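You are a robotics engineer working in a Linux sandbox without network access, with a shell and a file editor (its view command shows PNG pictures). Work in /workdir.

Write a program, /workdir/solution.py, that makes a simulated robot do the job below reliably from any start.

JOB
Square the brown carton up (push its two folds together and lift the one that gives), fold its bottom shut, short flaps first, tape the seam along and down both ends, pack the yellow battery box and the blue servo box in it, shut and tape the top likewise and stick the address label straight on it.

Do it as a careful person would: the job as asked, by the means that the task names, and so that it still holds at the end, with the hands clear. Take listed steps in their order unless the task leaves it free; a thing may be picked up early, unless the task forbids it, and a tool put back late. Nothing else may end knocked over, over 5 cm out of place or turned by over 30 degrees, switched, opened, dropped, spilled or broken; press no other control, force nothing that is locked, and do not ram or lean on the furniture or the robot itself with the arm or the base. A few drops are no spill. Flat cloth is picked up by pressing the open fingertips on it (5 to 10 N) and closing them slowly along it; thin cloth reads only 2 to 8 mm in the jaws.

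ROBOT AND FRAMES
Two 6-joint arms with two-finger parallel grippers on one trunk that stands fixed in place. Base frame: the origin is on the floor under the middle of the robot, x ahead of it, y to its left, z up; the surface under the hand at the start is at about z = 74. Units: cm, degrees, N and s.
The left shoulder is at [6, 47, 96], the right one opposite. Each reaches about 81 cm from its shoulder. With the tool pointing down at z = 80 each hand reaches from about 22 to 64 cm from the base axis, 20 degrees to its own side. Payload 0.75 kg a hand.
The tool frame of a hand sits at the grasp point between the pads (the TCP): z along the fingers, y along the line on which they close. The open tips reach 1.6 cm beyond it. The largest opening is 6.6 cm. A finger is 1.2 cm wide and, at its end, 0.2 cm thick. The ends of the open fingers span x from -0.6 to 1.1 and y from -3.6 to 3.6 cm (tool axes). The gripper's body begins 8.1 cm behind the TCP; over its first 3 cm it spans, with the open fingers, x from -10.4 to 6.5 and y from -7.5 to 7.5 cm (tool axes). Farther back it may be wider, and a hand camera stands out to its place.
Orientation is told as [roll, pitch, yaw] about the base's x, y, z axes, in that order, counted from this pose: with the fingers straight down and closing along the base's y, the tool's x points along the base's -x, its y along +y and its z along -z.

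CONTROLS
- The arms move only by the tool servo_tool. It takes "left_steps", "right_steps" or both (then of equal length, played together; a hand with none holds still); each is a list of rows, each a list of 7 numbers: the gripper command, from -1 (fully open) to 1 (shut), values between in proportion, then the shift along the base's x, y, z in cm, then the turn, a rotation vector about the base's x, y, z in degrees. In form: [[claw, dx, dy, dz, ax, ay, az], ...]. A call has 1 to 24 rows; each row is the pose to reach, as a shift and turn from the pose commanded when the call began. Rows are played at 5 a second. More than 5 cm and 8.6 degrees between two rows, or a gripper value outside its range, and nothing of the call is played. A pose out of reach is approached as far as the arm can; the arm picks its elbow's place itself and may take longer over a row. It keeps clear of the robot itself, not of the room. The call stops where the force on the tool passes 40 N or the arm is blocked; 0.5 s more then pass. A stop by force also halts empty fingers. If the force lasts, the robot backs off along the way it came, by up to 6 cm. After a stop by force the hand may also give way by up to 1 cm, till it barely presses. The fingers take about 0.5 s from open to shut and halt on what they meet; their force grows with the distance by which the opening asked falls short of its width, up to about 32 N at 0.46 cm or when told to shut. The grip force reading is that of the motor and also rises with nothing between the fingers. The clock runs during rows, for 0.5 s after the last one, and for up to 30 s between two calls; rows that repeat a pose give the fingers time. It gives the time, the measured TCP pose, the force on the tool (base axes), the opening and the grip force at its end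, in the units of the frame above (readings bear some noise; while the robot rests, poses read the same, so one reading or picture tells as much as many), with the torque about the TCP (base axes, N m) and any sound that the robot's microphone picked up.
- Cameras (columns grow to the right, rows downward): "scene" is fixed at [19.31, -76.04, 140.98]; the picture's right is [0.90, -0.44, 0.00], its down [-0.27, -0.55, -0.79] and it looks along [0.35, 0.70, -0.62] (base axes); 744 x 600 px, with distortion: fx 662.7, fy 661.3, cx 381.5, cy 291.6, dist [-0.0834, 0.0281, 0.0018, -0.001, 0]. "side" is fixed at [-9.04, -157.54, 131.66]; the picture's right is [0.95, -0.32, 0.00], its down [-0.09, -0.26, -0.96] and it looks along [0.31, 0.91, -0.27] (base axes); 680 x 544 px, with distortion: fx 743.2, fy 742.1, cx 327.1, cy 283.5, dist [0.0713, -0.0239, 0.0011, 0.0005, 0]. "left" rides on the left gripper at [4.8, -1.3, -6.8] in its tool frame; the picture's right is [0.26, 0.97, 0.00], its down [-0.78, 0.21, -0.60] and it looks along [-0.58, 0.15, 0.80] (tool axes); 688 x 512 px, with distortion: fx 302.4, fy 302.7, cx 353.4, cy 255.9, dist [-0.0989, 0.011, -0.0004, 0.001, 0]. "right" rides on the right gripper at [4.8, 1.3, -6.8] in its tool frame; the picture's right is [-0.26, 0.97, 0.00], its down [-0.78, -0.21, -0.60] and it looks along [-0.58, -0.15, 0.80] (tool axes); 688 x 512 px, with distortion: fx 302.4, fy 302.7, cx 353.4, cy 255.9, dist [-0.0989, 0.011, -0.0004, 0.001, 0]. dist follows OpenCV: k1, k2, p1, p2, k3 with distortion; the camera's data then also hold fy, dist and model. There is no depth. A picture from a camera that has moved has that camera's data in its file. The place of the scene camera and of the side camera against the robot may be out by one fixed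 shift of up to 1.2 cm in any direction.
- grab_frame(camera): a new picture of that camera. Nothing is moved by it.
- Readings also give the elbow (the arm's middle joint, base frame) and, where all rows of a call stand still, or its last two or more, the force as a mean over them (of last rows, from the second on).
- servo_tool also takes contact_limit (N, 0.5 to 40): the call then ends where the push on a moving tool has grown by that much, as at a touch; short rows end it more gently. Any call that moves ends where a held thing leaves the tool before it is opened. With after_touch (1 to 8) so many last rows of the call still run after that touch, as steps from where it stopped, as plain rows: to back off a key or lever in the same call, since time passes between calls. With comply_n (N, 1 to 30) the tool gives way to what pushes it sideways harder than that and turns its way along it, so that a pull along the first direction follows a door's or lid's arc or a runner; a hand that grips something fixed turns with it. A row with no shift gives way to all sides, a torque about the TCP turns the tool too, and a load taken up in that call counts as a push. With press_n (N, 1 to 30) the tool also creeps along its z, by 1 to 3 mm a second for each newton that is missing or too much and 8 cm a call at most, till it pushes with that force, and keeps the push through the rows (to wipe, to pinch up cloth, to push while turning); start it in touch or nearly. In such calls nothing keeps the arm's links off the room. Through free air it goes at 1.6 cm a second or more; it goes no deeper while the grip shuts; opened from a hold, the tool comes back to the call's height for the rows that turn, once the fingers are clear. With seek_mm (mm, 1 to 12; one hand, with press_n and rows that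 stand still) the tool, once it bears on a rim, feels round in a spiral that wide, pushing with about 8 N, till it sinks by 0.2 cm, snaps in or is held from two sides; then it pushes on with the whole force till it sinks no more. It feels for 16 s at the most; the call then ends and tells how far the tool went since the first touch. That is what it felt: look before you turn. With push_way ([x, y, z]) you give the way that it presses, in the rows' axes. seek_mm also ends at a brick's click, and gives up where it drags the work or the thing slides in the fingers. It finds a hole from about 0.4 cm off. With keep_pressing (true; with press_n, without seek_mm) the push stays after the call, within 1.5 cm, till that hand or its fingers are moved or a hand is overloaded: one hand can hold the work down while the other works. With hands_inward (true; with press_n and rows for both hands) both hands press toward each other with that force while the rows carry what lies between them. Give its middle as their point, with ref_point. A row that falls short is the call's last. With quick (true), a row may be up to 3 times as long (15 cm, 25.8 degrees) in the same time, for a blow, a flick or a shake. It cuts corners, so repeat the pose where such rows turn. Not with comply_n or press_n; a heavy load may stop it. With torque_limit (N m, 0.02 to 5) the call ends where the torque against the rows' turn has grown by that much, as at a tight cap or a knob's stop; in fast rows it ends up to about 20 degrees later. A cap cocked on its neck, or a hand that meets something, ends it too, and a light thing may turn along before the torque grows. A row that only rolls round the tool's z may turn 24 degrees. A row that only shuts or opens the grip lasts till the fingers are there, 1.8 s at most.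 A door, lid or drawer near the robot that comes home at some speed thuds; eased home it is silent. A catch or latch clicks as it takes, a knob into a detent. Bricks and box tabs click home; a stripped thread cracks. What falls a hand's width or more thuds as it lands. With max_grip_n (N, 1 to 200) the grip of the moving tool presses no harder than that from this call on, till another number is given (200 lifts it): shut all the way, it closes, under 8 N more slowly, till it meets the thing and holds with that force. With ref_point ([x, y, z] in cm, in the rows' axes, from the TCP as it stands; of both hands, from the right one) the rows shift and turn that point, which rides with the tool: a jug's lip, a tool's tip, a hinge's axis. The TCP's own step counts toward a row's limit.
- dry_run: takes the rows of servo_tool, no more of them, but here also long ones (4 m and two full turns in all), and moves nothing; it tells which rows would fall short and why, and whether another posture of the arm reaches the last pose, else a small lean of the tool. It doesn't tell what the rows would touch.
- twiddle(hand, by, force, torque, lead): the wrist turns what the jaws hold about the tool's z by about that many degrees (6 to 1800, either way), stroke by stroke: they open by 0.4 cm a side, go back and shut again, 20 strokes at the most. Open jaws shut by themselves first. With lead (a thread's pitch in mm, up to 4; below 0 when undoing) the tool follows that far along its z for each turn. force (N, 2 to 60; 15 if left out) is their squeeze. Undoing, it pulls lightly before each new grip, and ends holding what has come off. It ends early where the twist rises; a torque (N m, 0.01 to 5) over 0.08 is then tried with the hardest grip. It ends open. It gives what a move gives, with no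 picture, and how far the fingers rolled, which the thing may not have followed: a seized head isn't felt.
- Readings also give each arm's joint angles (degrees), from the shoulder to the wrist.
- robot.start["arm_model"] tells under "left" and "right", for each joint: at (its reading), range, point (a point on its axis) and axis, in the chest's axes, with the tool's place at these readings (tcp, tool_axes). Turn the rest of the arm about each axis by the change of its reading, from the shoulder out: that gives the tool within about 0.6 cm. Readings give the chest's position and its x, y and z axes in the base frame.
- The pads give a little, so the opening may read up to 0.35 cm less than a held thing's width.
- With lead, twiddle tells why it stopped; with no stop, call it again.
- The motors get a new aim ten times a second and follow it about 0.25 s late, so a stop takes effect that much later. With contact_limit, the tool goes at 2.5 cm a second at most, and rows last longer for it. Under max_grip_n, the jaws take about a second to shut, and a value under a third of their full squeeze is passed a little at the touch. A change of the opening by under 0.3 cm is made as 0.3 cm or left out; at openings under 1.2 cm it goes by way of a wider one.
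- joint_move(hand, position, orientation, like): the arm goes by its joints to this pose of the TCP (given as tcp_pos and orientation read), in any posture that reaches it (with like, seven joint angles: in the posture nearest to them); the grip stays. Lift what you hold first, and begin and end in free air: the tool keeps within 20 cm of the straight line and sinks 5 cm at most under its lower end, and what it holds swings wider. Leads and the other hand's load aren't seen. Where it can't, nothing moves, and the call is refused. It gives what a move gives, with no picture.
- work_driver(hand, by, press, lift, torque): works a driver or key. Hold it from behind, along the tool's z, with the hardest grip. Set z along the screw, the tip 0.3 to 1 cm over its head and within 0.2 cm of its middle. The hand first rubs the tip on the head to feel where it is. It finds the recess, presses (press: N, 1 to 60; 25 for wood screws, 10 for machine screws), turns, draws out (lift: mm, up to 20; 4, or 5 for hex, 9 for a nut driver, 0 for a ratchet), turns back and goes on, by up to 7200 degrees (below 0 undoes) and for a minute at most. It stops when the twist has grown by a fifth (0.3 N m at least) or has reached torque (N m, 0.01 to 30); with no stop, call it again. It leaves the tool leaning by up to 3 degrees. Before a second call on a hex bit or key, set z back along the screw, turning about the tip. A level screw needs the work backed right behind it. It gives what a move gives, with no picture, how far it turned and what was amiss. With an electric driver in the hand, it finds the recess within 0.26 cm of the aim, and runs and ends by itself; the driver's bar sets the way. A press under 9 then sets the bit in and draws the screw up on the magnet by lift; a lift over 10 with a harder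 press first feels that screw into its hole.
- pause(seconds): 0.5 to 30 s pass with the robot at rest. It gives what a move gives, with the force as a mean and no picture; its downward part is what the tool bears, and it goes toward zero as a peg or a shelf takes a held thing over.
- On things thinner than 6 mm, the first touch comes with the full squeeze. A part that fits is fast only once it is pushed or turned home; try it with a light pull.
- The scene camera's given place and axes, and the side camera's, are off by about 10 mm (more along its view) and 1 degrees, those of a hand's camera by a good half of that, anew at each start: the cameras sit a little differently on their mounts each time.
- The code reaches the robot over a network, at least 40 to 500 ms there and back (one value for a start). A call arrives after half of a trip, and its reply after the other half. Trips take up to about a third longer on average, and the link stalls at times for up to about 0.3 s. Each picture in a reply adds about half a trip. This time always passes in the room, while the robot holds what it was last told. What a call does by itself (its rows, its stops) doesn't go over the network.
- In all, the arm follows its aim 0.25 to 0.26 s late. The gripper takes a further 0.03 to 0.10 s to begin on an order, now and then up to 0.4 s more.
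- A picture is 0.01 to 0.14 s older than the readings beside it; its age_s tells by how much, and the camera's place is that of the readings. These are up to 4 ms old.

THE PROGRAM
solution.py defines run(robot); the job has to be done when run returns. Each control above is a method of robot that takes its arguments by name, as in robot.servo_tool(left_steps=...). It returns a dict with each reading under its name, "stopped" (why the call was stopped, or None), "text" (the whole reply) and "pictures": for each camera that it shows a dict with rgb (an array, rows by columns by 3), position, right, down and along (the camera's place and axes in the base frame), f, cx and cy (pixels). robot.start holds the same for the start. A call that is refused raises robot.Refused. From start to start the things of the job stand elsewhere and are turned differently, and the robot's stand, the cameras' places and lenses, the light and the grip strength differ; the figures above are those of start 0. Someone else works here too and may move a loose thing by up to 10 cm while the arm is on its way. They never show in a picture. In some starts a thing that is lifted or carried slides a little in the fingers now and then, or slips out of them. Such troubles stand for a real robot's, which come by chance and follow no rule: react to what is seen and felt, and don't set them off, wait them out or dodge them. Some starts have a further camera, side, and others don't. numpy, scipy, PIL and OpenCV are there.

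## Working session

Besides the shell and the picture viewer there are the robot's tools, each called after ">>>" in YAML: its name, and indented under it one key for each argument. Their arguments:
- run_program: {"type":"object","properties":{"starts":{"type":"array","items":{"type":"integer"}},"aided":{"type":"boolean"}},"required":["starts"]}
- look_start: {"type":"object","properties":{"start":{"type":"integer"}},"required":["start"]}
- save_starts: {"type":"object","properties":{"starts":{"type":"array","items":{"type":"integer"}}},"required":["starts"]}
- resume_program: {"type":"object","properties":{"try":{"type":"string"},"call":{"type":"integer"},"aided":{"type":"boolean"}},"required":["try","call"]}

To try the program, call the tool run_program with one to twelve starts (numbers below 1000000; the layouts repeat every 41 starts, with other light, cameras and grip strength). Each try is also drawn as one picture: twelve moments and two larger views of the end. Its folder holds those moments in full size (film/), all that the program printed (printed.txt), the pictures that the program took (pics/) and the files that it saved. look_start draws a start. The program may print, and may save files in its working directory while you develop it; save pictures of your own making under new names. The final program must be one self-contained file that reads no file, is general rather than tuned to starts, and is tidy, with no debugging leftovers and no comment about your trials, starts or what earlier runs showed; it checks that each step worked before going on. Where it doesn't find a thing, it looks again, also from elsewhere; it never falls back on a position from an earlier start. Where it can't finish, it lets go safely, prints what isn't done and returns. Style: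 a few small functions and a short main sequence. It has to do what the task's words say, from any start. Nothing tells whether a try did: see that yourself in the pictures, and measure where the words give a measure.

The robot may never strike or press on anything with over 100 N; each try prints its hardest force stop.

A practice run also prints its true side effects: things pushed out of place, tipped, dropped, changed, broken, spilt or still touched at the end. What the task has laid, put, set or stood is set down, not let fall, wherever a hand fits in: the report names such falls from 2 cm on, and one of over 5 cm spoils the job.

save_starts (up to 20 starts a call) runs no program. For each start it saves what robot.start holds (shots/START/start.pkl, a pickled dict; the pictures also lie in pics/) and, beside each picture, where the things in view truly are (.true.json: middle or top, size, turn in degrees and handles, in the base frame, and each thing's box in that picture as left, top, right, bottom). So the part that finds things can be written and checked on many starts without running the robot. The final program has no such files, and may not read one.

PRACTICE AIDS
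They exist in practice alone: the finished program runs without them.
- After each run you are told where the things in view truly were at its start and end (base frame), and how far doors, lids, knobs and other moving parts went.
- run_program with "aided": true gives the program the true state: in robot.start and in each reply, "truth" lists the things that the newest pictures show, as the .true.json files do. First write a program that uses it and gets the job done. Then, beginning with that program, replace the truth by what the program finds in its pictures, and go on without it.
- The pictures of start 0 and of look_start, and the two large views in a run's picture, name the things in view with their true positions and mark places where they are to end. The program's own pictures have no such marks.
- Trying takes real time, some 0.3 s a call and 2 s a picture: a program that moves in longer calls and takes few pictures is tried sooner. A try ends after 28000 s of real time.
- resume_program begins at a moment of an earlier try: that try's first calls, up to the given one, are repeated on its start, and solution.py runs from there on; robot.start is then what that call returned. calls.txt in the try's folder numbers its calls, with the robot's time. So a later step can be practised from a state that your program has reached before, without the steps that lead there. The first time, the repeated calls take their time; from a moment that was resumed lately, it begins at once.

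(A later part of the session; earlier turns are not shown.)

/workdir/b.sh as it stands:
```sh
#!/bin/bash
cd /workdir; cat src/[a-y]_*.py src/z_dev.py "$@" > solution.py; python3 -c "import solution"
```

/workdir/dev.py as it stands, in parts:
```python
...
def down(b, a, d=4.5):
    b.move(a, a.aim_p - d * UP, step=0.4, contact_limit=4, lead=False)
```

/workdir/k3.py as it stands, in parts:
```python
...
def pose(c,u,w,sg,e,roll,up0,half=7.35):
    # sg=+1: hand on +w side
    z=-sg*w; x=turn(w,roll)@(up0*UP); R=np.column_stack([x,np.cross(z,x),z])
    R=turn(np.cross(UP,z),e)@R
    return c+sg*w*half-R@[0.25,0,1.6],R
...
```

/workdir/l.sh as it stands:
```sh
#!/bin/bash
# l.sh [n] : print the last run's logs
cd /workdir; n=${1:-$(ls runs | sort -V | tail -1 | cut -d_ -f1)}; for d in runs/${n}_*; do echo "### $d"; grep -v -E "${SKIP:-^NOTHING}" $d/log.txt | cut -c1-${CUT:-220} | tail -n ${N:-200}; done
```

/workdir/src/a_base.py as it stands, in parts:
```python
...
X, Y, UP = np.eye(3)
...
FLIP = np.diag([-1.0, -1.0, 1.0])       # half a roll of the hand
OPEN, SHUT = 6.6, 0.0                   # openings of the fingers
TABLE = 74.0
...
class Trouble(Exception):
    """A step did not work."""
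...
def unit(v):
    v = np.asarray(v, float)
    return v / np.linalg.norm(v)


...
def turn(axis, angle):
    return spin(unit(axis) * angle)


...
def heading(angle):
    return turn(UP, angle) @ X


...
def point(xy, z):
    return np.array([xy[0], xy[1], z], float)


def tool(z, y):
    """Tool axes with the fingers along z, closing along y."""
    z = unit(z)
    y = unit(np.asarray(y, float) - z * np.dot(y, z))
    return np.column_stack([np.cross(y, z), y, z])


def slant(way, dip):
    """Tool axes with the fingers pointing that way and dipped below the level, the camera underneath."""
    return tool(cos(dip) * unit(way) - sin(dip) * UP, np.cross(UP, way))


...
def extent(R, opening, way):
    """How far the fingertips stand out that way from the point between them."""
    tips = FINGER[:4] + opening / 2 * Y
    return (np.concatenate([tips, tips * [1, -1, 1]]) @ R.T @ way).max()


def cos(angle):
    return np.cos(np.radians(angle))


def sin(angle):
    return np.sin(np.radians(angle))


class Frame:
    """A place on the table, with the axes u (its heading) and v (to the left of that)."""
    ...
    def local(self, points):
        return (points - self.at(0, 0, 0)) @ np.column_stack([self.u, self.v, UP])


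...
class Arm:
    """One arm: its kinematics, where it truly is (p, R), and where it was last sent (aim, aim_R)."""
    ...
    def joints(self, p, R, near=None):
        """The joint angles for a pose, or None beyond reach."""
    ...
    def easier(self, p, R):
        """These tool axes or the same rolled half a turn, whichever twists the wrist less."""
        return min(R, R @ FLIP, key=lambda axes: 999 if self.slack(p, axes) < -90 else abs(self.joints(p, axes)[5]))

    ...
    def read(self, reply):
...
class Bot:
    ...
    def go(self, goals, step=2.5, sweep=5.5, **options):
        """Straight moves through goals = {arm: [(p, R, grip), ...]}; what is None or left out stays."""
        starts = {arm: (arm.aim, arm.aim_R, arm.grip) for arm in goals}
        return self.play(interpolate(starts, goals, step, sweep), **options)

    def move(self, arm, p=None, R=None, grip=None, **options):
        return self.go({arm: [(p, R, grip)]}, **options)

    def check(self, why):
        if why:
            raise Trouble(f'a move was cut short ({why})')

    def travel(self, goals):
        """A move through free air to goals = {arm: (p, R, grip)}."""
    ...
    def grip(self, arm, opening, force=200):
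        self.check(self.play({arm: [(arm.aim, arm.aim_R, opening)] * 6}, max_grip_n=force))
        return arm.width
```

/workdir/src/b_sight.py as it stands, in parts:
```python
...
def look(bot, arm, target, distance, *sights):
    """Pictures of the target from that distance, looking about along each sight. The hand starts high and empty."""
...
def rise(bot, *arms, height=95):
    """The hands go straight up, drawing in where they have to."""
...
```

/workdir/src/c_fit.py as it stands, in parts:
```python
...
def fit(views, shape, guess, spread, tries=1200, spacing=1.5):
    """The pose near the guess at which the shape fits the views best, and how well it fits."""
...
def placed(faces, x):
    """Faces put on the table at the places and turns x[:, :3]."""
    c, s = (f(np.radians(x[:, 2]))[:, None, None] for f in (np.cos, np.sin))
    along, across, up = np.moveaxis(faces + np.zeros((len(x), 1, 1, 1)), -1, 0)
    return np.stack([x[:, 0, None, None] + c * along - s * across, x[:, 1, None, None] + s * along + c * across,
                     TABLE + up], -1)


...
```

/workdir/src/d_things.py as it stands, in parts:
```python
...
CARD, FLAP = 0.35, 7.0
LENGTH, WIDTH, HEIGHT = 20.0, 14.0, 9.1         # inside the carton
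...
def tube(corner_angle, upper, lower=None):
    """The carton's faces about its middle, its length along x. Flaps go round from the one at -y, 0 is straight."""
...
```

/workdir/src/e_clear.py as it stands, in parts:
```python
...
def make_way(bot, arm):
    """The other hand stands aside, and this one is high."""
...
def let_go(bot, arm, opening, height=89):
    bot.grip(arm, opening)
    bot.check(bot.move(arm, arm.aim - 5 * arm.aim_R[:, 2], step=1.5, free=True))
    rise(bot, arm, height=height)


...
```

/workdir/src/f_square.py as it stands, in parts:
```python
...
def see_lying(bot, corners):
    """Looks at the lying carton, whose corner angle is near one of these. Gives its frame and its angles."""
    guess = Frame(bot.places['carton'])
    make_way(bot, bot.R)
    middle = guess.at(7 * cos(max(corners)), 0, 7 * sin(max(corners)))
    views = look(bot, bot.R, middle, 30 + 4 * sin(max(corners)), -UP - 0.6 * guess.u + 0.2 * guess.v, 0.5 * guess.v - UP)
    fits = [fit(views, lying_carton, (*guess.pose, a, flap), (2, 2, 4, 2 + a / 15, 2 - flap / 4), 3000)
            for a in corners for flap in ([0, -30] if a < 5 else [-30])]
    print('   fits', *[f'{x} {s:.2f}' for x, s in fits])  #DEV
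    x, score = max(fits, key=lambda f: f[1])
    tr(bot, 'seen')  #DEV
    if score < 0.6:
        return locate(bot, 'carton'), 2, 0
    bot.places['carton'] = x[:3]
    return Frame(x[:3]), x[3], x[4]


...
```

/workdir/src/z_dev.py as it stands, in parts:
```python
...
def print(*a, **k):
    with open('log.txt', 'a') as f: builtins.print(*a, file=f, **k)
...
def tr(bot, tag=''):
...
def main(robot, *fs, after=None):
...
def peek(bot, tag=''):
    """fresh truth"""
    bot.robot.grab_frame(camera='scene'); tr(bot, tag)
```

```bash
cd /workdir; cat > src/g_flaps.py <<'E'


# ---------------------------------------------------------------- the standing carton and its flaps

ON_FLAPS, UPRIGHT = HEIGHT + FLAP, HEIGHT + CARD        # how high its rim stands
RIGHT, FAR, LEFT, NEAR = range(4)                       # its flaps
SHORT_WAY, LONG_WAY = -56, -20      # headings at which the hands reach the short flaps well, and the long ones


def standing_carton(x, rim):
    """x: the carton's middle, its heading, the corner angle and the angles of the four upper flaps."""
    return placed(tube(x[:, 3], x[:, 4:], np.zeros(4) if rim == ON_FLAPS else None) + (rim - HEIGHT / 2) * UP, x)


class Carton(Frame):
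    """The standing carton as it was seen."""

    def __init__(self, x, rim):
        super().__init__(x[:3])
        self.corner, self.flaps, self.rim = x[3], x[4:], rim

    def outward(self, flap):
        return heading(self.pose[2] - 90 + 180 * (flap // 2) + self.corner * (flap % 2))

    def on_flap(self, flap, angle, radius, along=0.0, gap=0.0):
        """A point on a flap's outer face, or off it by a gap, when the flap is folded in by that angle."""
        out, (size, height) = self.outward(flap), ((WIDTH, self.rim), (LENGTH, self.rim - CARD))[flap % 2]
        hinge = self.at(0, 0, height) + size / 2 * np.cross(self.outward((flap + 1) % 4), UP)
        return (hinge + along * np.cross(UP, out) + radius * (cos(angle) * UP - sin(angle) * out)
                + (CARD + gap) * (cos(angle) * out + sin(angle) * UP))


def see_standing(bot, rim, flaps, doubt=(6, 6, 6, 6)):
    """Looks at the standing carton, whose flaps are expected near these angles."""
    guess = np.r_[bot.places['carton'], 90, flaps]
    make_way(bot, bot.R)
    views, frame = [], Frame(guess[:3])
    for reach, sights in ((1.5, [(-0.5, 0.5), (0.5, 0.6)]), (5, [(0, 1)])):
        views += look(bot, bot.R, frame.at(0, 0, rim), 29, *[a * frame.u + b * frame.v - UP for a, b in sights])
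        x, score = fit(views, lambda x: standing_carton(x, rim), guess, (reach, reach, 3 * reach, 3, *doubt),
                       int(2000 * reach))
        print('   standing', x, round(score, 2))  #DEV
        tr(bot, 'seen')  #DEV
        if score > 0.6:
            bot.places['carton'] = x[:3]
            return Carton(x, rim)
    raise Trouble('the carton is not to be seen')


def work_place(bot, way):
    return np.array([37, -12, way])


def stand_up(bot, lying, corner, flap):
    """Takes the lying carton by its upper bottom flap and swings it onto its top flaps."""
    def held(frame, v, height, dip, u=0.0):
        R = tool(cos(dip) * frame.v - sin(dip) * UP, sin(dip) * frame.v + cos(dip) * UP) @ roll
        return frame.at(u, v, height) - 3 * R[:, 2], R

    def swung(tilt):
        t, ahead = min(tilt / 67, 1), -21.6 * cos(max(tilt, 67) + 42) - WIDTH / 2
        frame = Frame(lying.pose + t * (goal - lying.pose))
        return held(frame, t * ahead - (1 - t) * HEIGHT / 2,
                    21.6 * sin(tilt + 42) + np.interp(tilt, (0, 15, 50, 67), (0, 1.2, 1.2, 0.1)),
                    np.interp(tilt, (0, 45, 65, 90), (32, 92, 105, 90)), (1 - t) * middle)

    arm, goal, middle = bot.R, work_place(bot, SHORT_WAY), WIDTH * cos(corner)
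    roll = np.eye(3)
    p, R = swung(0)
    edge = lying.at(middle, -HEIGHT / 2 - 5 * cos(flap), 14.4 - 5 * sin(flap))
    bot.travel({arm: (edge - 6 * R[:, 2] + 3 * UP, R, OPEN)})
    bot.reach({arm: [(edge - 4 * R[:, 2],)]})
    bot.check(bot.move(arm, p, step=1))
    if not 0.1 < bot.grip(arm, SHUT) < 0.6:
        raise Trouble('the flap is not in the fingers')
    peek(bot, f'pinched {arm.width} {arm.q}')  #DEV
    for tilts in ((5, 10, 15), (22, 30), (40, 50), (58, 67), (73, 79), (85, 90)):  #DEV
        bot.check(bot.go({arm: [swung(a) for a in tilts]}, step=1.2, sweep=4))
        peek(bot, f'tilt {tilts[-1]} {arm.q}')  #DEV
    bot.places['carton'] = goal
    let_go(bot, arm, 4, height=101)


def fold_short_flaps(bot, carton):
    """Both hands fold the short flaps in at once, and squeeze them to the walls so that they stay down."""
    def at(arm, angle, radius, opening=OPEN, gap=0.0):
        flap = NEAR if arm is bot.L else FAR
        out = carton.outward(flap)
        R = arm.easier(carton.on_flap(flap, 0, 0), tool(-UP - 0.18 * out, out))
        R = turn(R[:, 1], -8) @ R
        side = R[:, 1] * np.sign(R[:, 1] @ out)
        tip = carton.on_flap(flap, angle, radius, gap=gap) - 1.5 * unit(R[:, 0] * [1, 1, 0])
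        return tip + (opening / 2 + 0.3 * max(cos(angle), 0)) * side, R, opening

    def both(*stops):
        return {arm: [at(arm, *stop) for stop in stops] for arm in bot.arms}

    start = {arm: at(arm, 0, 4.2, OPEN, 2.5) for arm in bot.arms}
    bot.travel({arm: (p + 5 * UP + (p - carton.at(0, 0, 0)) * [0.1, 0.1, 0], R, OPEN) for arm, (p, R, _) in start.items()})
    bot.reach({arm: [pose] for arm, pose in start.items()})
    for stops in ([(0, 4.2), (15, 4.2)], [(30, 4.2), (45, 4.1)], [(60, 4), (75, 3.9), (90, 3.8)], [(105, 3.6), (120, 3.5), (135, 3.3)],  #DEV
                  [(148, 2.9, 4), (158, 2.6, 2.2), (168, 2.4, 1.1), (168, 2.4, 1.1)], [(150, 2.8, 4), (130, 3.3), (100, 3.6), (70, 3.8)]):  #DEV
        bot.check(bot.go(both(*stops), step=0.5))
        peek(bot, f'{stops[-1]} w {bot.L.width} {bot.R.width}')  #DEV
    rise(bot, *bot.arms, height=TABLE + carton.rim + FLAP + 2)


def standup(bot):
    stand_up(bot, *see_lying(bot, [85]))


def shorts(bot):
    fold_short_flaps(bot, see_standing(bot, ON_FLAPS, (0, 0, -15, 0)))


def shorts2(bot):
    see_standing(bot, ON_FLAPS, (0, 93, -15, 93))
E
cat > e.py <<'E'
def run(robot):
    main(robot, take_stock, park_gun, park_boxes, bring_carton, start_carton, squeeze, squeeze2, standup, shorts, shorts2)
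E
./b.sh e.py; cat o.py; python3 - <<'E'
exec(open('/workdir/o.py').read())
c=Carton(np.array([37,-12,-56,85,0,0,0,0.]),ON_FLAPS)
F=standing_carton(np.array([[37,-12,-56,85,30,40,50,60.]]),ON_FLAPS)[0]
for k,a in enumerate((30,40,50,60)):
    print(c.local(c.on_flap(k,a,3.5)), c.local(F[3*k+1].mean(0)), c.outward(k))
# stand-up joints
R_=Arm('right')
for roll in (np.eye(3),FLIP):
  for dip,v,h,fr in ((32,-4.55,14.4,Frame((38.5,-7.5,-56))),(92,0,23,Frame((37,-11,-56))),(105,0,20.5,Frame((37,-12,-56))),(90,7.3,16.1,Frame((37,-12,-56)))):
    R = tool(cos(dip) * fr.v - sin(dip) * UP, sin(dip) * fr.v + cos(dip) * UP) @ roll
    print(R_.joints(fr.at(0,v,h)-3*R[:,2],R), R[:,0])
E
```

```text
import glob,sys,json
exec(''.join(open(f).read() for f in sorted(glob.glob('/workdir/src/?_*.py')))); print=builtins.print
[-0.61 -5.53 19.31] [-0.61 -5.53 19.31] [-0.83 -0.56  0.  ]
[ 8.03  0.17 18.66] [ 8.03  0.17 18.66] [ 0.48 -0.87  0.  ]
[ 0.61  4.52 18.62] [ 0.61  4.52 18.62] [0.83 0.56 0.  ]
[-7.15 -0.25 17.8 ] [-7.15 -0.25 17.8 ] [-0.48  0.87  0.  ]
[  65.67    6.57  135.57 -118.78   30.54 -129.36] [-0.56  0.83 -0.  ]
[ 49.    25.67  62.19   0.52  94.08 105.03] [-0.56  0.83  0.  ]
[ 46.75  37.6   48.34   3.46 108.67 103.43] [-0.56  0.83 -0.  ]
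[ 46.53  40.05  50.79   0.    89.16 102.53] [-0.56  0.83 -0.  ]
[  65.67    6.57  135.57 -118.78   30.54   50.64] [ 0.56 -0.83  0.  ]
[ 49.    25.67  62.19   0.52  94.08 -74.97] [ 0.56 -0.83  0.  ]
[ 46.75  37.6   48.34   3.46 108.67 -76.57] [ 0.56 -0.83  0.  ]
[ 46.53  40.05  50.79   0.    89.16 -77.47] [ 0.56 -0.83  0.  ]
```

```bash
cd /workdir; python3 - <<'E'
s=open('src/g_flaps.py').read()
s=s.replace("R = tool(cos(dip) * frame.v - sin(dip) * UP, sin(dip) * frame.v + cos(dip) * UP) @ roll","R = turn(frame.u, -dip) @ tool(frame.v, -UP)")
s=s.replace("    roll = np.eye(3)\n","")
open('src/g_flaps.py','w').write(s)
E
./b.sh e.py
```

```text
(no output)
```

>>> resume_program:
  try: "085_start38"
  call: 295
  aided: true

```text
start 38: the program ran to its end; ended at 728 s after 49 calls; force stops 0; side effects: parcel right is still touched; parcel left bottom is still touched; parcel right bottom is still touched; picture: runs/086_start38/film.png
truly, at the start (base frame, cm): brown carton middle [39.0, 0.8, 74.2], turned -100.0 degrees; yellow battery box middle [49.6, 15.2, 75.7], turned -89.0 degrees; brown carton inside top [35.1, 1.5, 81.3], turned -100.0 degrees; blue servo box middle [59.3, -1.3, 75.4], turned 58.0 degrees; address label middle [58.0, 18.0, 81.5], turned -90.0 degrees; brown carton back wall middle [36.6, -13.0, 75.1], turned to 178.0 degrees (shut 90.0, open 0.0); brown carton back bottom flap middle [28.6, -11.6, 75.1], turned to 0.0 degrees (shut 90.0, open 0.0); brown carton right wall middle [36.0, -16.0, 74.4], turned to 2.0 degrees (shut 90.0, open 0.0); brown carton right bottom flap middle [28.4, -14.6, 74.4], turned to -0.0 degrees (shut 90.0, open 0.0); brown carton back top flap middle [44.6, -14.4, 75.1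], turned to 0.0 degrees (shut 90.0, open 0.0); brown carton right top flap middle [43.7, -17.3, 74.4], turned to -0.0 degrees (shut 90.0, open 0.0); brown carton front bottom flap middle [31.0, 2.2, 74.2], turned to 0.0 degrees (shut 90.0, open 0.0); brown carton left wall middle [39.5, 3.7, 74.8], turned to 2.0 degrees (shut 90.0, open 0.0); brown carton left bottom flap middle [31.9, 5.1, 74.8], turned to 0.0 degrees (shut 90.0, open 0.0); brown carton front top flap middle [47.0, -0.6, 74.2], turned to 0.0 degrees (shut 90.0, open 0.0); brown carton left top flap middle [47.2, 2.4, 74.8], turned to 0.0 degrees (shut 90.0, open 0.0)
truly, at the end (base frame, cm): brown carton middle [31.8, -16.2, 85.6], turned -54.0 degrees; yellow battery box middle [46.9, -43.2, 75.7], turned 179.0 degrees; blue servo box middle [34.3, -43.3, 75.4], turned 180.0 degrees; address label middle [58.0, 18.0, 81.5], turned -90.0 degrees; brown carton right bottom flap middle [43.4, -19.8, 86.4], turned to 161.3 degrees (shut 90.0, open 0.0); brown carton left bottom flap middle [33.0, -6.2, 92.6], turned to 38.6 degrees (shut 90.0, open 0.0); brown carton right wall middle [44.0, -20.7, 85.6], turned to 84.0 degrees (shut 90.0, open 0.0); brown carton left wall middle [31.9, -4.3, 85.6], turned to 84.0 degrees (shut 90.0, open 0.0); brown carton right top flap middle [43.9, -20.8, 77.9], turned to 0.0 degrees (shut 90.0, open 0.0); brown carton back wall middle [44.1, -8.9, 85.6], turned to 96.0 degrees (shut 90.0, open 0.0); brown carton back bottom flap middle [44.9, -8.3, 93.6], turned to -16.3 degrees (shut 90.0, open 0.0); brown carton front bottom flap middle [31.7, -16.3, 93.8], turned to -1.5 degrees (shut 90.0, open 0.0); brown carton left top flap middle [31.9, -4.3, 77.9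], turned to 0.0 degrees (shut 90.0, open 0.0); brown carton back top flap middle [44.1, -8.9, 77.5], turned to 0.8 degrees (shut 90.0, open 0.0); brown carton front top flap middle [31.9, -16.1, 77.5], turned to 2.0 degrees (shut 90.0, open 0.0); carton leaflet middle [75.7, -12.6, 87.3], turned -89.0 degrees
truly, parts that move: brown carton back wall turns from 90 (shut) to 0 (open) degrees: 178 at the start, 45 to 178 on the way, 96 at the end; brown carton back bottom flap turns from 90 (shut) to 0 (open) degrees: 0 at the start, -29.6 to 0 on the way, -16.3 at the end; brown carton right wall turns from 90 (shut) to 0 (open) degrees: 2 at the start, 2 to 135 on the way, 84 at the end; brown carton right bottom flap turns from 90 (shut) to 0 (open) degrees: -0 at the start, -0.4 to 165.7 on the way, 161.3 at the end; brown carton back top flap turns from 90 (shut) to 0 (open) degrees: 0 at the start, 0 to 8.8 on the way, 0.8 at the end; brown carton right top flap turns from 90 (shut) to 0 (open) degrees: -0 at the start, -0 to -0 on the way, 0 at the end; brown carton front bottom flap turns from 90 (shut) to 0 (open) degrees: 0 at the start, -11.1 to 0.5 on the way, -1.5 at the end; brown carton left wall turns from 90 (shut) to 0 (open) degrees: 2 at the start, 2 to 135 on the way, 84 at the end
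```

```bash
cd /workdir; ./l.sh
```

```text
### runs/086_start38
from /workdir/runs/085_start38/03_ck_squeeze2_T646.4.pk 646.4 0.0
== standup
   fits [ 37.56  -6.04 -55.02  75.96 -18.71] 0.79
[301] seen bbf=-20 lw=83 C(38.8 -7.4 74.2) -56 t0
[307] pinched 0.26 [  61.1    5.4  136.8 -125.9   28.5   56.6] R(3.4 -6.9 16.2) lag(0.0 -0.2 -0.1) F(1 -5 2) bbf=-29 ftf=1 lw=83 C(38.8 -7.4 74.3) -56 t1
[309] tilt 15 [ 56.3  -0.9 117.8 -28.   30.5 -45.3] R(3.7 -6.2 21.6) lag(-0.1 -0.1 0.1) F(2 -5 -2) bbf=-30 ftf=2 lw=80 C(34.5 -10.2 78.3) -56 t21
[311] tilt 30 [ 52.    8.   93.5  -6.4  62.  -67.5] R(3.8 -5.1 24.4) lag(0.1 -0.1 0.2) F(2 -7 -2) bbf=-29 ftf=2 lw=79 C(30.4 -13.1 81.9) -56 t42
[313] tilt 50 [ 48.   27.6  60.5   1.1  97.7 -73.9] bbf=-23 ftf=1 lw=79 C(25.9 -16.7 87.5) -56 t72
[315] tilt 67 [ 46.7  37.   50.    3.1 107.1 -74.5] R(4.5 -3.0 23.0) lag(0.1 -0.1 0.4) F(3 -13 -4) bbf=-23 ftf=1 lw=79 C(25.1 -17.4 87.1) -56 t81
[317] tilt 79 [ 46.3  40.4  46.5   1.6 100.4 -75.3] R(4.5 0.8 21.3) lag(0.1 -0.2 0.3) F(2 -8 -0) bbf=-15 lw=79 C(28.4 -15.2 85.6) -56 t82
[319] tilt 90 [ 46.   41.4  48.   -0.2  91.1 -75.9] R(4.9 3.8 19.3) lag(-0.2 -0.3 -0.2) F(-3 11 18) btf=5 ftf=1 lw=79 C(30.6 -14.0 86.0) -55 t92
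CKPT standup call 323 time 692.1
== shorts
   standing [ 36.72 -11.19 -55.62  79.38  -7.73  -0.1  -17.06  -2.54] 0.77
[327] seen bbf=-11 btf=1 ftf=1 lw=79 C(30.4 -14.2 85.6) -56 t90
[333] (15, 4.2) w 6.55 6.55 L(-12.5 1.9 19.1) lag(0.0 0.1 0.2) F(-14 3 -0) R(13.6 1.0 19.4) lag(-0.6 -0.1 -0.1) F(2 -5 0) bbf=-11 btf=1 ftf=1 lbf=12 lw=79 rbf=10 C(30.4 -14.3 85.6) -55 t90
[335] (45, 4.1) w 6.5 6.55 L(-10.6 1.4 18.5) lag(0.1 0.2 -0.3) F(-20 2 3) R(12.0 1.3 18.7) lag(-0.9 -0.0 -0.4) F(5 0 6) bbf=-11 fbf=-5 ftf=1 lbf=34 lw=79 rbf=38 C(30.6 -14.7 85.6) -54 t90
[337] (90, 3.8) w 6.5 6.5 L(-8.8 1.5 17.1) lag(-0.4 -0.2 -1.6) F(-5 2 16) R(11.0 1.7 16.8) lag(-1.2 -0.1 -1.2) F(9 -4 16) bbf=-21 btf=2 fbf=-10 lbf=61 lw=82 rbf=73 C(31.3 -15.5 85.6) -53 t90
[339] (135, 3.3) w 6.61 6.61 L(-9.1 2.2 16.6) lag(-1.3 -0.6 -3.5) F(14 2 16) R(10.9 2.5 16.4) lag(0.0 -1.2 -3.3) F(2 2 33) bbf=-28 btf=9 fbf=-11 ftf=-7 lbf=64 lw=82 rbf=77 C(32.0 -15.0 85.6) -53 t90
    ![340] stopped in row 5 (right hand): the held thing left the tool; the commanded pose is now the stopped in row 5 (right hand): the held thing left the tool; the commanded pose is now the measured one
FAILED Trouble('a move was cut short (stopped in row 5 (right hand): the held thing left the tool ['1261, in shorts', '1251, in fold_short_flaps', '288, in check']
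[340]  L(-8.8 1.2 16.2) lag(0.0 0.0 0.0) F(-6 1 5) R(11.4 1.4 13.7) lag(0.0 0.0 0.0) F(0 -4 -0) bbf=-16 fbf=-2 ftf=2 lbf=48 lw=84 rbf=162 C(31.8 -16.0 85.7) -54 t90
```

```bash
cd /workdir
python3 - <<'E'
s=open('src/g_flaps.py').read()
a=s.index('def fold_short_flaps'); b=s.index('def standup')
new='''def both_ends(bot, pose, stops, step):
    """Each hand comes down to pose(flap, *stop) at its end of the carton, goes through the stops, and rises."""
    paths = {}
    for arm, flap in ((bot.L, NEAR), (bot.R, FAR)):
        path = [pose(flap, *stop) for stop in stops]
        paths[arm] = [(p, max(R, R @ FLIP, key=lambda axes: np.trace(axes.T @ arm.easier(*path[0][:2]))), grip)
                      for p, R, grip in path]
    bot.travel({arm: (path[0][0] + 5 * UP, *path[0][1:]) for arm, path in paths.items()})
    bot.reach({arm: path[:1] for arm, path in paths.items()})
    for k in range(1, len(stops)):  #DEV
        bot.check(bot.go({arm: path[k:k + 1] for arm, path in paths.items()}, step=step))
        peek(bot, f'{stops[k]} w {bot.L.width} {bot.R.width}')  #DEV


def fold_short_flaps(bot, carton):
    """Both hands fold the short flaps in at once; their four fingertips bring the walls square on the way."""
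    def pushing(flap, angle, gap=0.0):
        shape = Carton(np.r_[carton.pose, np.interp(angle, (12, 35), (carton.corner, 90)), carton.flaps], carton.rim)
        R, tip = slant(-shape.outward(flap), 62), shape.on_flap(flap, angle, 4.2 - angle / 140, gap=gap)
        return shape.on_flap(flap, angle, 4.2 - angle / 140, gap=gap + 0.75 * abs(cos(angle + 28 - 56))), R, OPEN

    both_ends(bot, pushing, [(0, 2.5), (12,), (24,), (35,), (50,), (65,), (80,), (95,), (110,), (120,), (100,), (80,), (55, 1)], 0.5)
    rise(bot, *bot.arms, height=TABLE + carton.rim + FLAP + 2)


def crease_short_flaps(bot, carton):
    """Squeezes the short flaps to their walls, so that they stay down."""
    def astride(flap, depth, opening):
        out = carton.outward(flap)
        R = (bot.L if flap == NEAR else bot.R).easier(carton.on_flap(flap, 0, 0), tool(-UP - 0.12 * out, out))
        R = turn(R[:, 1], -8) @ R
        return carton.on_flap(flap, 0, 0, gap=-0.7) - 1.5 * R[:, 0] + depth * R[:, 2], R, opening

    both_ends(bot, astride, [(-4.5, OPEN), (2.6, OPEN), (2.6, 4), (2.6, 2.5), (2.6, 1.3), (2.6, 4), (2.6, OPEN), (-3, OPEN)], 0.6)
    rise(bot, *bot.arms, height=TABLE + carton.rim + FLAP + 2)


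'''
s=s[:a]+new+s[b:]
s=s.replace("(0, 1.2, 1.2, 0.1)","(0, 1.2, 1.2, 0.4)")
s=s[:s.index('def shorts2')]+'''def shorts2(bot):
    crease_short_flaps(bot, see_standing(bot, ON_FLAPS, (0, 60, -15, 60)))


def shorts3(bot):
    see_standing(bot, ON_FLAPS, (0, 90, -15, 90))
'''
open('src/g_flaps.py','w').write(s)
s=open('src/f_square.py').read()
s=s.replace("-UP - 0.6 * guess.u + 0.2 * guess.v, 0.5 * guess.v - UP)","-UP - (0.6 + max(corners) / 130) * guess.u + 0.2 * guess.v,\n                 0.6 * guess.v - UP)")
open('src/f_square.py','w').write(s)
E
sed -i 's/shorts2)/shorts2, shorts3)/' e.py; ./b.sh e.py; python3 - <<'E'
exec(open('/workdir/o.py').read())
R=tool(-UP,Y); R=turn(R[:,1],-8)@R; print(R, 'camera side x', R[:,0])
E
```

```text
[[-0.99  0.    0.14]
 [ 0.    1.    0.  ]
 [-0.14  0.   -0.99]] camera side x [-0.99  0.   -0.14]
```

```bash
cd /workdir; python3 - <<'E'
s=open('src/g_flaps.py').read()
a=s.index("        R, tip = slant"); b=s.index("\n\n    both_ends(bot, pushing")
s=s[:a]+'''        return shape.touching(flap, angle, 4.2 - angle / 140, slant(-shape.outward(flap), 62), OPEN, gap=gap)'''+s[b:]
s=s.replace('''                + (CARD + gap) * (cos(angle) * out + sin(angle) * UP))
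''','''                + (CARD + gap) * (cos(angle) * out + sin(angle) * UP))

    def touching(self, flap, angle, radius, R, opening, along=0.0, gap=0.0):
        """The pose in which a hand's fingertips are at that point."""
        inward = -cos(angle) * self.outward(flap) - sin(angle) * UP
        return self.on_flap(flap, angle, radius, along, gap + extent(R, opening, inward)), R, opening
''')
open('src/g_flaps.py','w').write(s)
E
./b.sh e.py
```

```text
(no output)
```

>>> resume_program:
  try: "085_start38"
  call: 295
  aided: true

```text
start 38: the program ran to its end; ended at 758 s after 74 calls; force stops 0; side effects: none; picture: runs/087_start38/film.png
truly, at the start (base frame, cm): brown carton middle [39.0, 0.8, 74.2], turned -100.0 degrees; yellow battery box middle [49.6, 15.2, 75.7], turned -89.0 degrees; brown carton inside top [35.1, 1.5, 81.3], turned -100.0 degrees; blue servo box middle [59.3, -1.3, 75.4], turned 58.0 degrees; address label middle [58.0, 18.0, 81.5], turned -90.0 degrees; brown carton back wall middle [36.6, -13.0, 75.1], turned to 178.0 degrees (shut 90.0, open 0.0); brown carton back bottom flap middle [28.6, -11.6, 75.1], turned to 0.0 degrees (shut 90.0, open 0.0); brown carton right wall middle [36.0, -16.0, 74.4], turned to 2.0 degrees (shut 90.0, open 0.0); brown carton right bottom flap middle [28.4, -14.6, 74.4], turned to -0.0 degrees (shut 90.0, open 0.0); brown carton back top flap middle [44.6, -14.4, 75.1], turned to 0.0 degrees (shut 90.0, open 0.0); brown carton right top flap middle [43.7, -17.3, 74.4], turned to -0.0 degrees (shut 90.0, open 0.0); brown carton front bottom flap middle [31.0, 2.2, 74.2], turned to 0.0 degrees (shut 90.0, open 0.0); brown carton left wall middle [39.5,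 3.7, 74.8], turned to 2.0 degrees (shut 90.0, open 0.0); brown carton left bottom flap middle [31.9, 5.1, 74.8], turned to 0.0 degrees (shut 90.0, open 0.0); brown carton front top flap middle [47.0, -0.6, 74.2], turned to 0.0 degrees (shut 90.0, open 0.0); brown carton left top flap middle [47.2, 2.4, 74.8], turned to 0.0 degrees (shut 90.0, open 0.0)
truly, at the end (base frame, cm): brown carton middle [33.3, -16.1, 85.6], turned -29.0 degrees; yellow battery box middle [46.9, -43.2, 75.7], turned 179.0 degrees; brown carton inside top [36.7, -9.8, 89.6], turned -29.0 degrees; blue servo box middle [34.3, -43.3, 75.4], turned 180.0 degrees; address label middle [58.0, 18.0, 81.5], turned -90.0 degrees; brown carton front bottom flap middle [33.3, -16.1, 93.8], turned to -0.4 degrees (shut 90.0, open 0.0); brown carton right bottom flap middle [47.9, -16.7, 93.4], turned to 0.2 degrees (shut 90.0, open 0.0); brown carton left bottom flap middle [30.2, -6.9, 93.4], turned to 1.1 degrees (shut 90.0, open 0.0); brown carton back bottom flap middle [45.1, -6.8, 93.7], turned to -12.4 degrees (shut 90.0, open 0.0); brown carton right wall middle [47.9, -16.7, 85.6], turned to 65.0 degrees (shut 90.0, open 0.0); brown carton left wall middle [30.1, -6.8, 85.6], turned to 65.0 degrees (shut 90.0, open 0.0); brown carton back wall middle [44.7, -7.5, 85.6], turned to 115.0 degrees (shut 90.0, open 0.0); brown carton front top flap middle [33.3, -16.1, 77.5], turned to -0.2 degrees (shut 90.0, open 0.0); brown carton right top flap middle [47.9, -16.7, 77.9], turned to -0.0 degrees (shut 90.0, open 0.0); brown carton left top flap middle [30.1, -6.8, 77.9], turned to -0.0 degrees (shut 90.0, open 0.0); brown carton back top flap middle [44.7, -7.5, 77.5], turned to 1.4 degrees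 (shut 90.0, open 0.0)
truly, parts that move: brown carton back wall turns from 90 (shut) to 0 (open) degrees: 178 at the start, 97 to 178 on the way, 115 at the end; brown carton back bottom flap turns from 90 (shut) to 0 (open) degrees: 0 at the start, -30.4 to 0 on the way, -12.4 at the end; brown carton right wall turns from 90 (shut) to 0 (open) degrees: 2 at the start, 2 to 83 on the way, 65 at the end; brown carton right bottom flap turns from 90 (shut) to 0 (open) degrees: -0 at the start, -0.4 to 2.7 on the way, 0.2 at the end; brown carton back top flap turns from 90 (shut) to 0 (open) degrees: 0 at the start, 0 to 4.8 on the way, 1.4 at the end; brown carton right top flap turns from 90 (shut) to 0 (open) degrees: -0 at the start, -0 to -0 on the way, -0 at the end; brown carton front bottom flap turns from 90 (shut) to 0 (open) degrees: 0 at the start, -0.4 to 0.5 on the way, -0.4 at the end; brown carton left wall turns from 90 (shut) to 0 (open) degrees: 2 at the start, 2 to 83 on the way, 65 at the end
```

```bash
cd /workdir; ./l.sh
```

```text
### runs/087_start38
from /workdir/runs/085_start38/03_ck_squeeze2_T646.4.pk 646.4 0.0
== standup
   fits [ 38.37  -7.52 -55.33  82.85 -20.79] 0.80
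[303] seen bbf=-20 lw=83 C(38.8 -7.4 74.2) -56 t0
[310] pinched 0.26 [  61.9    5.5  136.8 -124.    29.    55.4] R(1.6 -6.9 16.1) lag(0.2 -0.2 -0.0) F(2 -5 2) bbf=-30 ftf=1 lw=82 C(38.9 -7.3 74.2) -56 t0
[312] tilt 15 [ 56.6  -1.  118.1 -28.1  30.7 -44.9] R(1.9 -6.2 21.5) lag(0.1 -0.0 0.2) F(1 -5 -2) bbf=-30 ftf=2 lw=80 C(34.4 -10.1 78.1) -56 t21
[314] tilt 30 [ 52.2   7.9  93.6  -6.2  62.1 -67.5] R(2.1 -5.1 24.4) lag(0.2 -0.0 0.2) F(3 -8 -2) bbf=-30 ftf=2 lw=79 C(30.3 -13.0 81.7) -56 t42
[316] tilt 50 [ 47.9  27.7  60.5   1.6  98.  -74. ] bbf=-23 ftf=1 lw=79 C(25.5 -16.7 87.6) -56 t73
[318] tilt 67 [ 46.6  37.4  49.1   3.5 108.1 -74.7] R(2.7 -2.9 23.2) lag(0.2 -0.0 0.5) F(2 -13 -4) bbf=-23 ftf=1 lw=79 C(24.9 -17.4 87.5) -56 t82
[320] tilt 79 [ 46.4  40.8  45.5   1.7 101.5 -75.3] R(2.7 0.8 21.4) lag(0.2 -0.0 0.5) F(3 -12 -2) bbf=-16 lw=79 C(28.3 -15.2 85.6) -56 t82
[322] tilt 90 [ 46.1  41.5  47.7   0.1  91.4 -75.8] R(3.0 4.0 19.5) lag(0.0 -0.2 -0.0) F(-2 11 18) bbf=-1 btf=5 ftf=1 lw=79 C(30.5 -13.9 85.8) -55 t91
CKPT standup call 326 time 699.9
== shorts
   standing [ 36.76 -11.03 -55.28  79.1    1.84   1.37 -15.26   2.07] 0.84
[330] seen bbf=-12 btf=1 ftf=1 lw=79 C(30.3 -14.0 85.6) -55 t90
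[335] (12,) w 6.61 6.61 L(-10.0 0.1 19.8) lag(0.1 -0.1 0.2) F(-11 1 -2) R(10.1 0.0 19.9) lag(-0.1 -0.0 0.1) F(2 5 2) bbf=-12 btf=1 ftf=1 lbf=3 lw=67 rbf=3 C(31.4 -13.2 85.6) -43 t90
[337] (24,) w 6.61 6.61 L(-9.0 -0.1 19.5) lag(0.0 -0.0 0.2) F(-11 2 -2) R(9.2 0.2 19.8) lag(-0.2 -0.1 -0.0) F(-0 -8 -2) bbf=-12 ftf=1 lbf=2 lw=57 rbf=2 C(33.1 -13.3 85.6) -26 t90
[339] (35,) w 6.61 6.61 L(-8.2 0.2 19.1) lag(-0.1 -0.2 0.2) F(-11 3 -2) R(8.4 0.1 19.4) lag(-0.2 -0.1 -0.0) F(0 -3 1) bbf=-12 lbf=2 lw=50 rbf=2 C(34.3 -12.8 85.6) -15 t90
[341] (50,) w 6.61 6.61 L(-7.4 0.0 18.3) lag(0.0 -0.0 0.3) F(-12 2 -0) R(7.7 0.1 18.6) lag(-0.3 -0.1 -0.1) F(3 2 5) bbf=-12 lbf=2 lw=44 rbf=2 C(34.2 -13.1 85.6) -10 t90
[343] (65,) w 6.61 6.61 L(-6.7 0.1 17.4) lag(-0.1 -0.1 0.3) F(-11 1 -0) R(6.9 0.1 17.8) lag(-0.1 -0.1 -0.1) F(2 1 5) bbf=-12 lbf=2 lw=45 rbf=2 C(33.8 -15.7 85.6) 8 t90
[345] (80,) w 6.61 6.61 L(-6.4 0.1 16.8) lag(-0.1 -0.1 0.3) F(-11 1 -1) R(6.8 0.1 17.4) lag(-0.3 -0.1 -0.3) F(2 1 6) bbf=-12 lbf=2 lw=44 rbf=2 C(33.8 -15.8 85.6) 9 t90
[347] (95,) w 6.61 6.61 L(-6.2 0.0 16.4) lag(-0.2 -0.0 0.0) F(2 -0 5) R(6.6 0.2 16.8) lag(-0.2 -0.2 -0.4) F(3 2 7) bbf=-12 btf=1 lbf=2 lw=42 rbf=2 C(33.8 -15.9 85.6) 11 t90
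[349] (110,) w 6.61 6.58 L(-6.2 0.1 15.6) lag(-0.2 -0.1 0.1) F(2 -1 5) R(6.5 0.2 16.1) lag(-0.1 -0.2 -0.4) F(3 3 10) bbf=-12 btf=1 ftf=-1 lbf=2 lw=42 rbf=2 C(33.7 -15.8 85.6) 11 t90
[351] (120,) w 6.61 6.55 L(-6.1 0.1 15.5) lag(-0.4 -0.1 -0.3) F(0 -0 9) R(6.5 0.3 16.1) lag(-0.0 -0.3 -0.9) F(3 -1 14) bbf=-12 btf=1 ftf=-1 lbf=2 lw=41 rbf=2 C(33.7 -15.8 85.6) 11 t90
[353] (100,) w 6.61 6.61 L(-6.4 0.1 15.7) lag(0.0 -0.1 0.5) F(-1 0 -5) R(6.5 0.1 16.3) lag(-0.1 -0.1 -0.1) F(1 1 -5) bbf=-12 btf=1 ftf=-1 lbf=2 lw=42 rbf=2 C(33.6 -15.8 85.8) 10 t90
[355] (80,) w 6.61 6.61 L(-6.5 0.2 16.5) lag(-0.1 -0.2 0.6) F(-1 0 -6) R(6.6 -0.0 17.0) lag(-0.0 0.0 0.1) F(-1 1 -5) bbf=-12 btf=1 ftf=-1 lbf=2 lw=42 rbf=2 C(33.4 -16.0 86.8) 9 t92
[357] (55, 1) w 6.61 6.61 L(-7.6 -0.0 18.7) lag(-0.1 0.0 0.4) F(12 -1 -0) R(7.8 0.0 19.0) lag(-0.1 -0.0 0.1) F(-0 1 -5) bbf=-12 btf=1 ftf=-1 lbf=1 lw=54 C(34.3 -17.5 88.3) 7 t101
CKPT shorts call 359 time 739.5
== shorts2
   standing [ 38.69 -11.34 -28.33  68.93   2.48  89.78 -14.23 146.59] 0.92
[365] seen bbf=-12 btf=1 lbf=1 lw=65 C(33.4 -15.9 85.6) -29 t90
FAILED Trouble('a pose is out of reach') ['1283, in shorts2', '1270, in crease_short_flaps', '1245, in both_ends', '294, in travel']
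[365]  bbf=-12 btf=1 lbf=1 lw=65 C(33.4 -15.9 85.6) -29 t90
```

```bash
cd /workdir
python3 - <<'E'
s=open('src/g_flaps.py').read()
a=s.index('def both_ends'); b=s.index('def standup')
new='''def astride(arm, carton, flap, lean, tip=0.0):
    """Tool axes for fingers on both sides of a short flap, leaning outward, and by tip toward the camera."""
    out = carton.outward(flap)
    R = arm.easier(carton.on_flap(flap, 0, 0), tool(-UP - 0.2 * out, out))
    R = tool(-cos(lean) * UP - sin(lean) * out, R[:, 1])
    return turn(R[:, 1], -tip) @ R


def come_down(bot, goals, height=5):
    bot.travel({arm: (p + height * UP, R, grip) for arm, (p, R, grip) in goals.items()})
    bot.reach({arm: [goal] for arm, goal in goals.items()})


def pinch(bot, arm):
    if not 0.1 < bot.grip(arm, SHUT) < 0.6:
        raise Trouble('the flap is not in the fingers')


def fold_short_flaps(bot, carton):
    """The right hand holds one short flap and the walls square while the left folds the other; then it folds its own."""
    def shape(angle):
        return Carton(np.r_[carton.pose, np.interp(angle, (15, 40), (carton.corner, 90)), carton.flaps], carton.rim)

    def holding(angle, opening=SHUT):
        return shape(angle).on_flap(FAR, 0, 3.5, gap=-CARD / 2), astride(bot.R, shape(angle), FAR, 0), opening

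    def pushing(arm, angle, gap=0.0, opening=4.6):
        flap, walls = (NEAR, shape(angle)) if arm is bot.L else (FAR, shape(90))
        R = astride(arm, walls, flap, 22)
        pad = walls.on_flap(flap, angle, 4.2 - angle / 140, gap=gap)
        return pad - opening / 2 * R[:, 1] * np.sign(R[:, 1] @ walls.outward(flap)), R, opening

    L, R = bot.arms
    come_down(bot, {L: pushing(L, 0, 1.5), R: holding(0, OPEN)}, 6)
    pinch(bot, R)
    peek(bot, 'holding')  #DEV
    for angles in ((0, 15), (25, 40), (55, 70), (80, 90), (100, 110, 118)):  #DEV
        bot.check(bot.go({L: [pushing(L, a) for a in angles], R: [holding(a) for a in angles]}, step=0.5))
        peek(bot, f'near {angles[-1]}')  #DEV
    bot.check(bot.go({L: [pushing(L, 100, 0, 2)]}, step=0.5))
    bot.check(bot.go({R: [holding(90, 4.6), pushing(R, 0, 1)]}, step=0.7))
    peek(bot, 'changed')  #DEV
    for angles in ((0, 15), (25, 40), (55, 70), (80, 90), (100, 110, 118)):  #DEV
        bot.check(bot.go({R: [pushing(R, a) for a in angles]}, step=0.5))
        peek(bot, f'far {angles[-1]}')  #DEV
    bot.check(bot.go({arm: [pushing(arm, a, 0, arm.grip) for a in (90, 70, 50)] for arm in bot.arms}, step=0.7))
    rise(bot, L, R, height=TABLE + carton.rim + FLAP + 2)
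    peek(bot, 'off')  #DEV


def crease_short_flaps(bot, carton):
    """Squeezes both short flaps to their walls, so that they stay down."""
    def both(depth, opening):
        poses = {}
        for arm, flap in ((bot.L, NEAR), (bot.R, FAR)):
            R = astride(arm, carton, flap, 8, 8)
            poses[arm] = carton.on_flap(flap, 0, 0, gap=-0.7) - 1.5 * R[:, 0] + depth * R[:, 2], R, opening
        return poses

    come_down(bot, both(-4.5, OPEN))
    for stop in ((0, OPEN), (2.6, OPEN), (2.6, 4), (2.6, 2.5), (2.6, 1.3), (2.6, 4), (2.6, OPEN), (-3, OPEN)):  #DEV
        bot.check(bot.go({arm: [pose] for arm, pose in both(*stop).items()}, step=0.6))
        peek(bot, f'{stop} w {bot.L.width} {bot.R.width}')  #DEV
    rise(bot, *bot.arms, height=TABLE + carton.rim + FLAP + 2)


'''
s=s[:a]+new+s[b:]
s=s.replace('''    if not 0.1 < bot.grip(arm, SHUT) < 0.6:
        raise Trouble('the flap is not in the fingers')
    peek(bot, f'pinched''','''    pinch(bot, arm)
    peek(bot, f'pinched''')
open('src/g_flaps.py','w').write(s)
E
./b.sh e.py
```

```text
(no output)
```

>>> resume_program:
  try: "087_start38"
  call: 326
  aided: true

```text
start 38: the program ran to its end; ended at 735 s after 19 calls; force stops 0; side effects: parcel left bottom is still touched; parcel right bottom is still touched; picture: runs/088_start38/film.png
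truly, at the start (base frame, cm): brown carton middle [39.0, 0.8, 74.2], turned -100.0 degrees; yellow battery box middle [49.6, 15.2, 75.7], turned -89.0 degrees; brown carton inside top [35.1, 1.5, 81.3], turned -100.0 degrees; blue servo box middle [59.3, -1.3, 75.4], turned 58.0 degrees; address label middle [58.0, 18.0, 81.5], turned -90.0 degrees; brown carton back wall middle [36.6, -13.0, 75.1], turned to 178.0 degrees (shut 90.0, open 0.0); brown carton back bottom flap middle [28.6, -11.6, 75.1], turned to 0.0 degrees (shut 90.0, open 0.0); brown carton right wall middle [36.0, -16.0, 74.4], turned to 2.0 degrees (shut 90.0, open 0.0); brown carton right bottom flap middle [28.4, -14.6, 74.4], turned to -0.0 degrees (shut 90.0, open 0.0); brown carton back top flap middle [44.6, -14.4, 75.1], turned to 0.0 degrees (shut 90.0, open 0.0); brown carton right top flap middle [43.7, -17.3, 74.4], turned to -0.0 degrees (shut 90.0, open 0.0); brown carton front bottom flap middle [31.0, 2.2, 74.2], turned to 0.0 degrees (shut 90.0, open 0.0); brown carton left wall middle [39.5, 3.7, 74.8], turned to 2.0 degrees (shut 90.0, open 0.0); brown carton left bottom flap middle [31.9, 5.1, 74.8], turned to 0.0 degrees (shut 90.0, open 0.0); brown carton front top flap middle [47.0, -0.6, 74.2], turned to 0.0 degrees (shut 90.0, open 0.0); brown carton left top flap middle [47.2, 2.4, 74.8], turned to 0.0 degrees (shut 90.0, open 0.0)
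truly, at the end (base frame, cm): brown carton middle [31.8, -13.5, 85.7], turned -57.0 degrees; yellow battery box middle [46.9, -43.2, 75.7], turned 179.0 degrees; blue servo box middle [34.3, -43.3, 75.4], turned 180.0 degrees; address label middle [58.0, 18.0, 81.5], turned -90.0 degrees; brown carton right bottom flap middle [44.4, -22.0, 93.5], turned to 3.7 degrees (shut 90.0, open 0.0); brown carton left bottom flap middle [33.6, -5.0, 93.4], turned to -0.4 degrees (shut 90.0, open 0.0); brown carton back bottom flap middle [46.7, -13.4, 93.7], turned to -11.5 degrees (shut 90.0, open 0.0); brown carton right wall middle [44.4, -22.3, 85.7], turned to 55.2 degrees (shut 90.0, open 0.0); brown carton front bottom flap middle [31.8, -13.5, 93.8], turned to -0.6 degrees (shut 90.0, open 0.0); brown carton left wall middle [33.6, -5.1, 85.7], turned to 55.2 degrees (shut 90.0, open 0.0); brown carton back wall middle [46.1, -13.8, 85.7], turned to 124.8 degrees (shut 90.0, open 0.0); brown carton right top flap middle [44.3, -22.3, 78.0], turned to 0.0 degrees (shut 90.0, open 0.0); brown carton back top flap middle [46.0, -13.9, 77.5], turned to 1.1 degrees (shut 90.0, open 0.0); brown carton left top flap middle [33.5, -5.1, 77.9], turned to 0.0 degrees (shut 90.0, open 0.0); brown carton front top flap middle [31.7, -13.6, 77.6], turned to -0.9 degrees (shut 90.0, open 0.0); carton leaflet middle [75.7, -12.6, 87.3], turned -89.0 degrees
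truly, parts that move: brown carton back wall turns from 90 (shut) to 0 (open) degrees: 178 at the start, 97 to 178 on the way, 124.8 at the end; brown carton back bottom flap turns from 90 (shut) to 0 (open) degrees: 0 at the start, -30.4 to 0 on the way, -11.5 at the end; brown carton right wall turns from 90 (shut) to 0 (open) degrees: 2 at the start, 2 to 83 on the way, 55.2 at the end; brown carton right bottom flap turns from 90 (shut) to 0 (open) degrees: -0 at the start, -0.4 to 3.8 on the way, 3.7 at the end; brown carton back top flap turns from 90 (shut) to 0 (open) degrees: 0 at the start, 0 to 4.8 on the way, 1.1 at the end; brown carton right top flap turns from 90 (shut) to 0 (open) degrees: -0 at the start, -0 to -0 on the way, 0 at the end; brown carton front bottom flap turns from 90 (shut) to 0 (open) degrees: 0 at the start, -0.6 to 0.5 on the way, -0.6 at the end; brown carton left wall turns from 90 (shut) to 0 (open) degrees: 2 at the start, 2 to 83 on the way, 55.2 at the end
```

```bash
cd /workdir; ./l.sh
```

```text
### runs/088_start38
from /workdir/runs/087_start38/01_ck_standup_T699.9.pk 699.9 0.0
== shorts
   standing [ 36.76 -11.03 -54.84  78.7    1.32   1.6  -15.89  -1.6 ] 0.83
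[330] seen bbf=-12 btf=1 ftf=1 lw=79 C(30.3 -14.0 85.6) -55 t90
[338] holding L(-9.7 -0.2 20.9) lag(0.0 0.2 -0.1) F(5 -1 -2) R(10.2 -0.1 19.0) lag(-0.0 0.0 0.2) F(-0 -4 2) bbf=-12 btf=1 lw=79 C(30.4 -14.0 85.6) -56 t90
[340] near 15 L(-7.3 -0.5 20.9) lag(0.1 -0.1 -0.2) F(-15 2 -0) R(10.4 -0.0 19.0) lag(-0.2 0.0 0.3) F(2 -4 3) bbf=-12 btf=1 lbf=8 lw=78 C(30.4 -14.2 85.6) -55 t90
    ![341] stopped in row 20 (left hand): the arm was blocked; the commanded pose is now the measured
FAILED Trouble('a move was cut short (stopped in row 20 (left hand): the arm was blocked; the com ['1308, in shorts', '1274, in fold_short_flaps', '288, in check']
[341]  L(-7.0 -0.5 21.4) lag(0.0 0.0 0.0) F(-4 -1 -0) R(13.1 0.0 19.1) lag(0.0 0.0 0.0) F(2 0 0) bbf=-12 btf=1 lw=55 rbf=4 C(31.9 -13.3 85.7) -57 t90
```

```bash
cd /workdir; python3 - <<'E'
s=open('src/g_flaps.py').read()
a=s.index('def astride'); b=s.index('def come_down')
s=s[:a]+'''def astride(carton, flap, lean, tip=0.0):
    """Tool axes for fingers on both sides of a short flap, leaning outward, and by tip toward the camera."""
    out = carton.outward(flap)
    R = tool(-cos(lean) * UP - sin(lean) * out, out if flap == NEAR else -out)
    return turn(R[:, 1], -tip) @ R


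'''+s[b:]
s=s.replace("astride(bot.R, shape","astride(shape").replace("astride(arm, walls","astride(walls").replace("astride(arm, carton","astride(carton")
s=s.replace("return pad - opening / 2 * R[:, 1] * np.sign(R[:, 1] @ walls.outward(flap)), R, opening","return pad + opening / 2 * R[:, 1] * (-1 if arm is bot.L else 1), R, opening")
open('src/g_flaps.py','w').write(s)
E
./b.sh e.py
```

```text
(no output)
```

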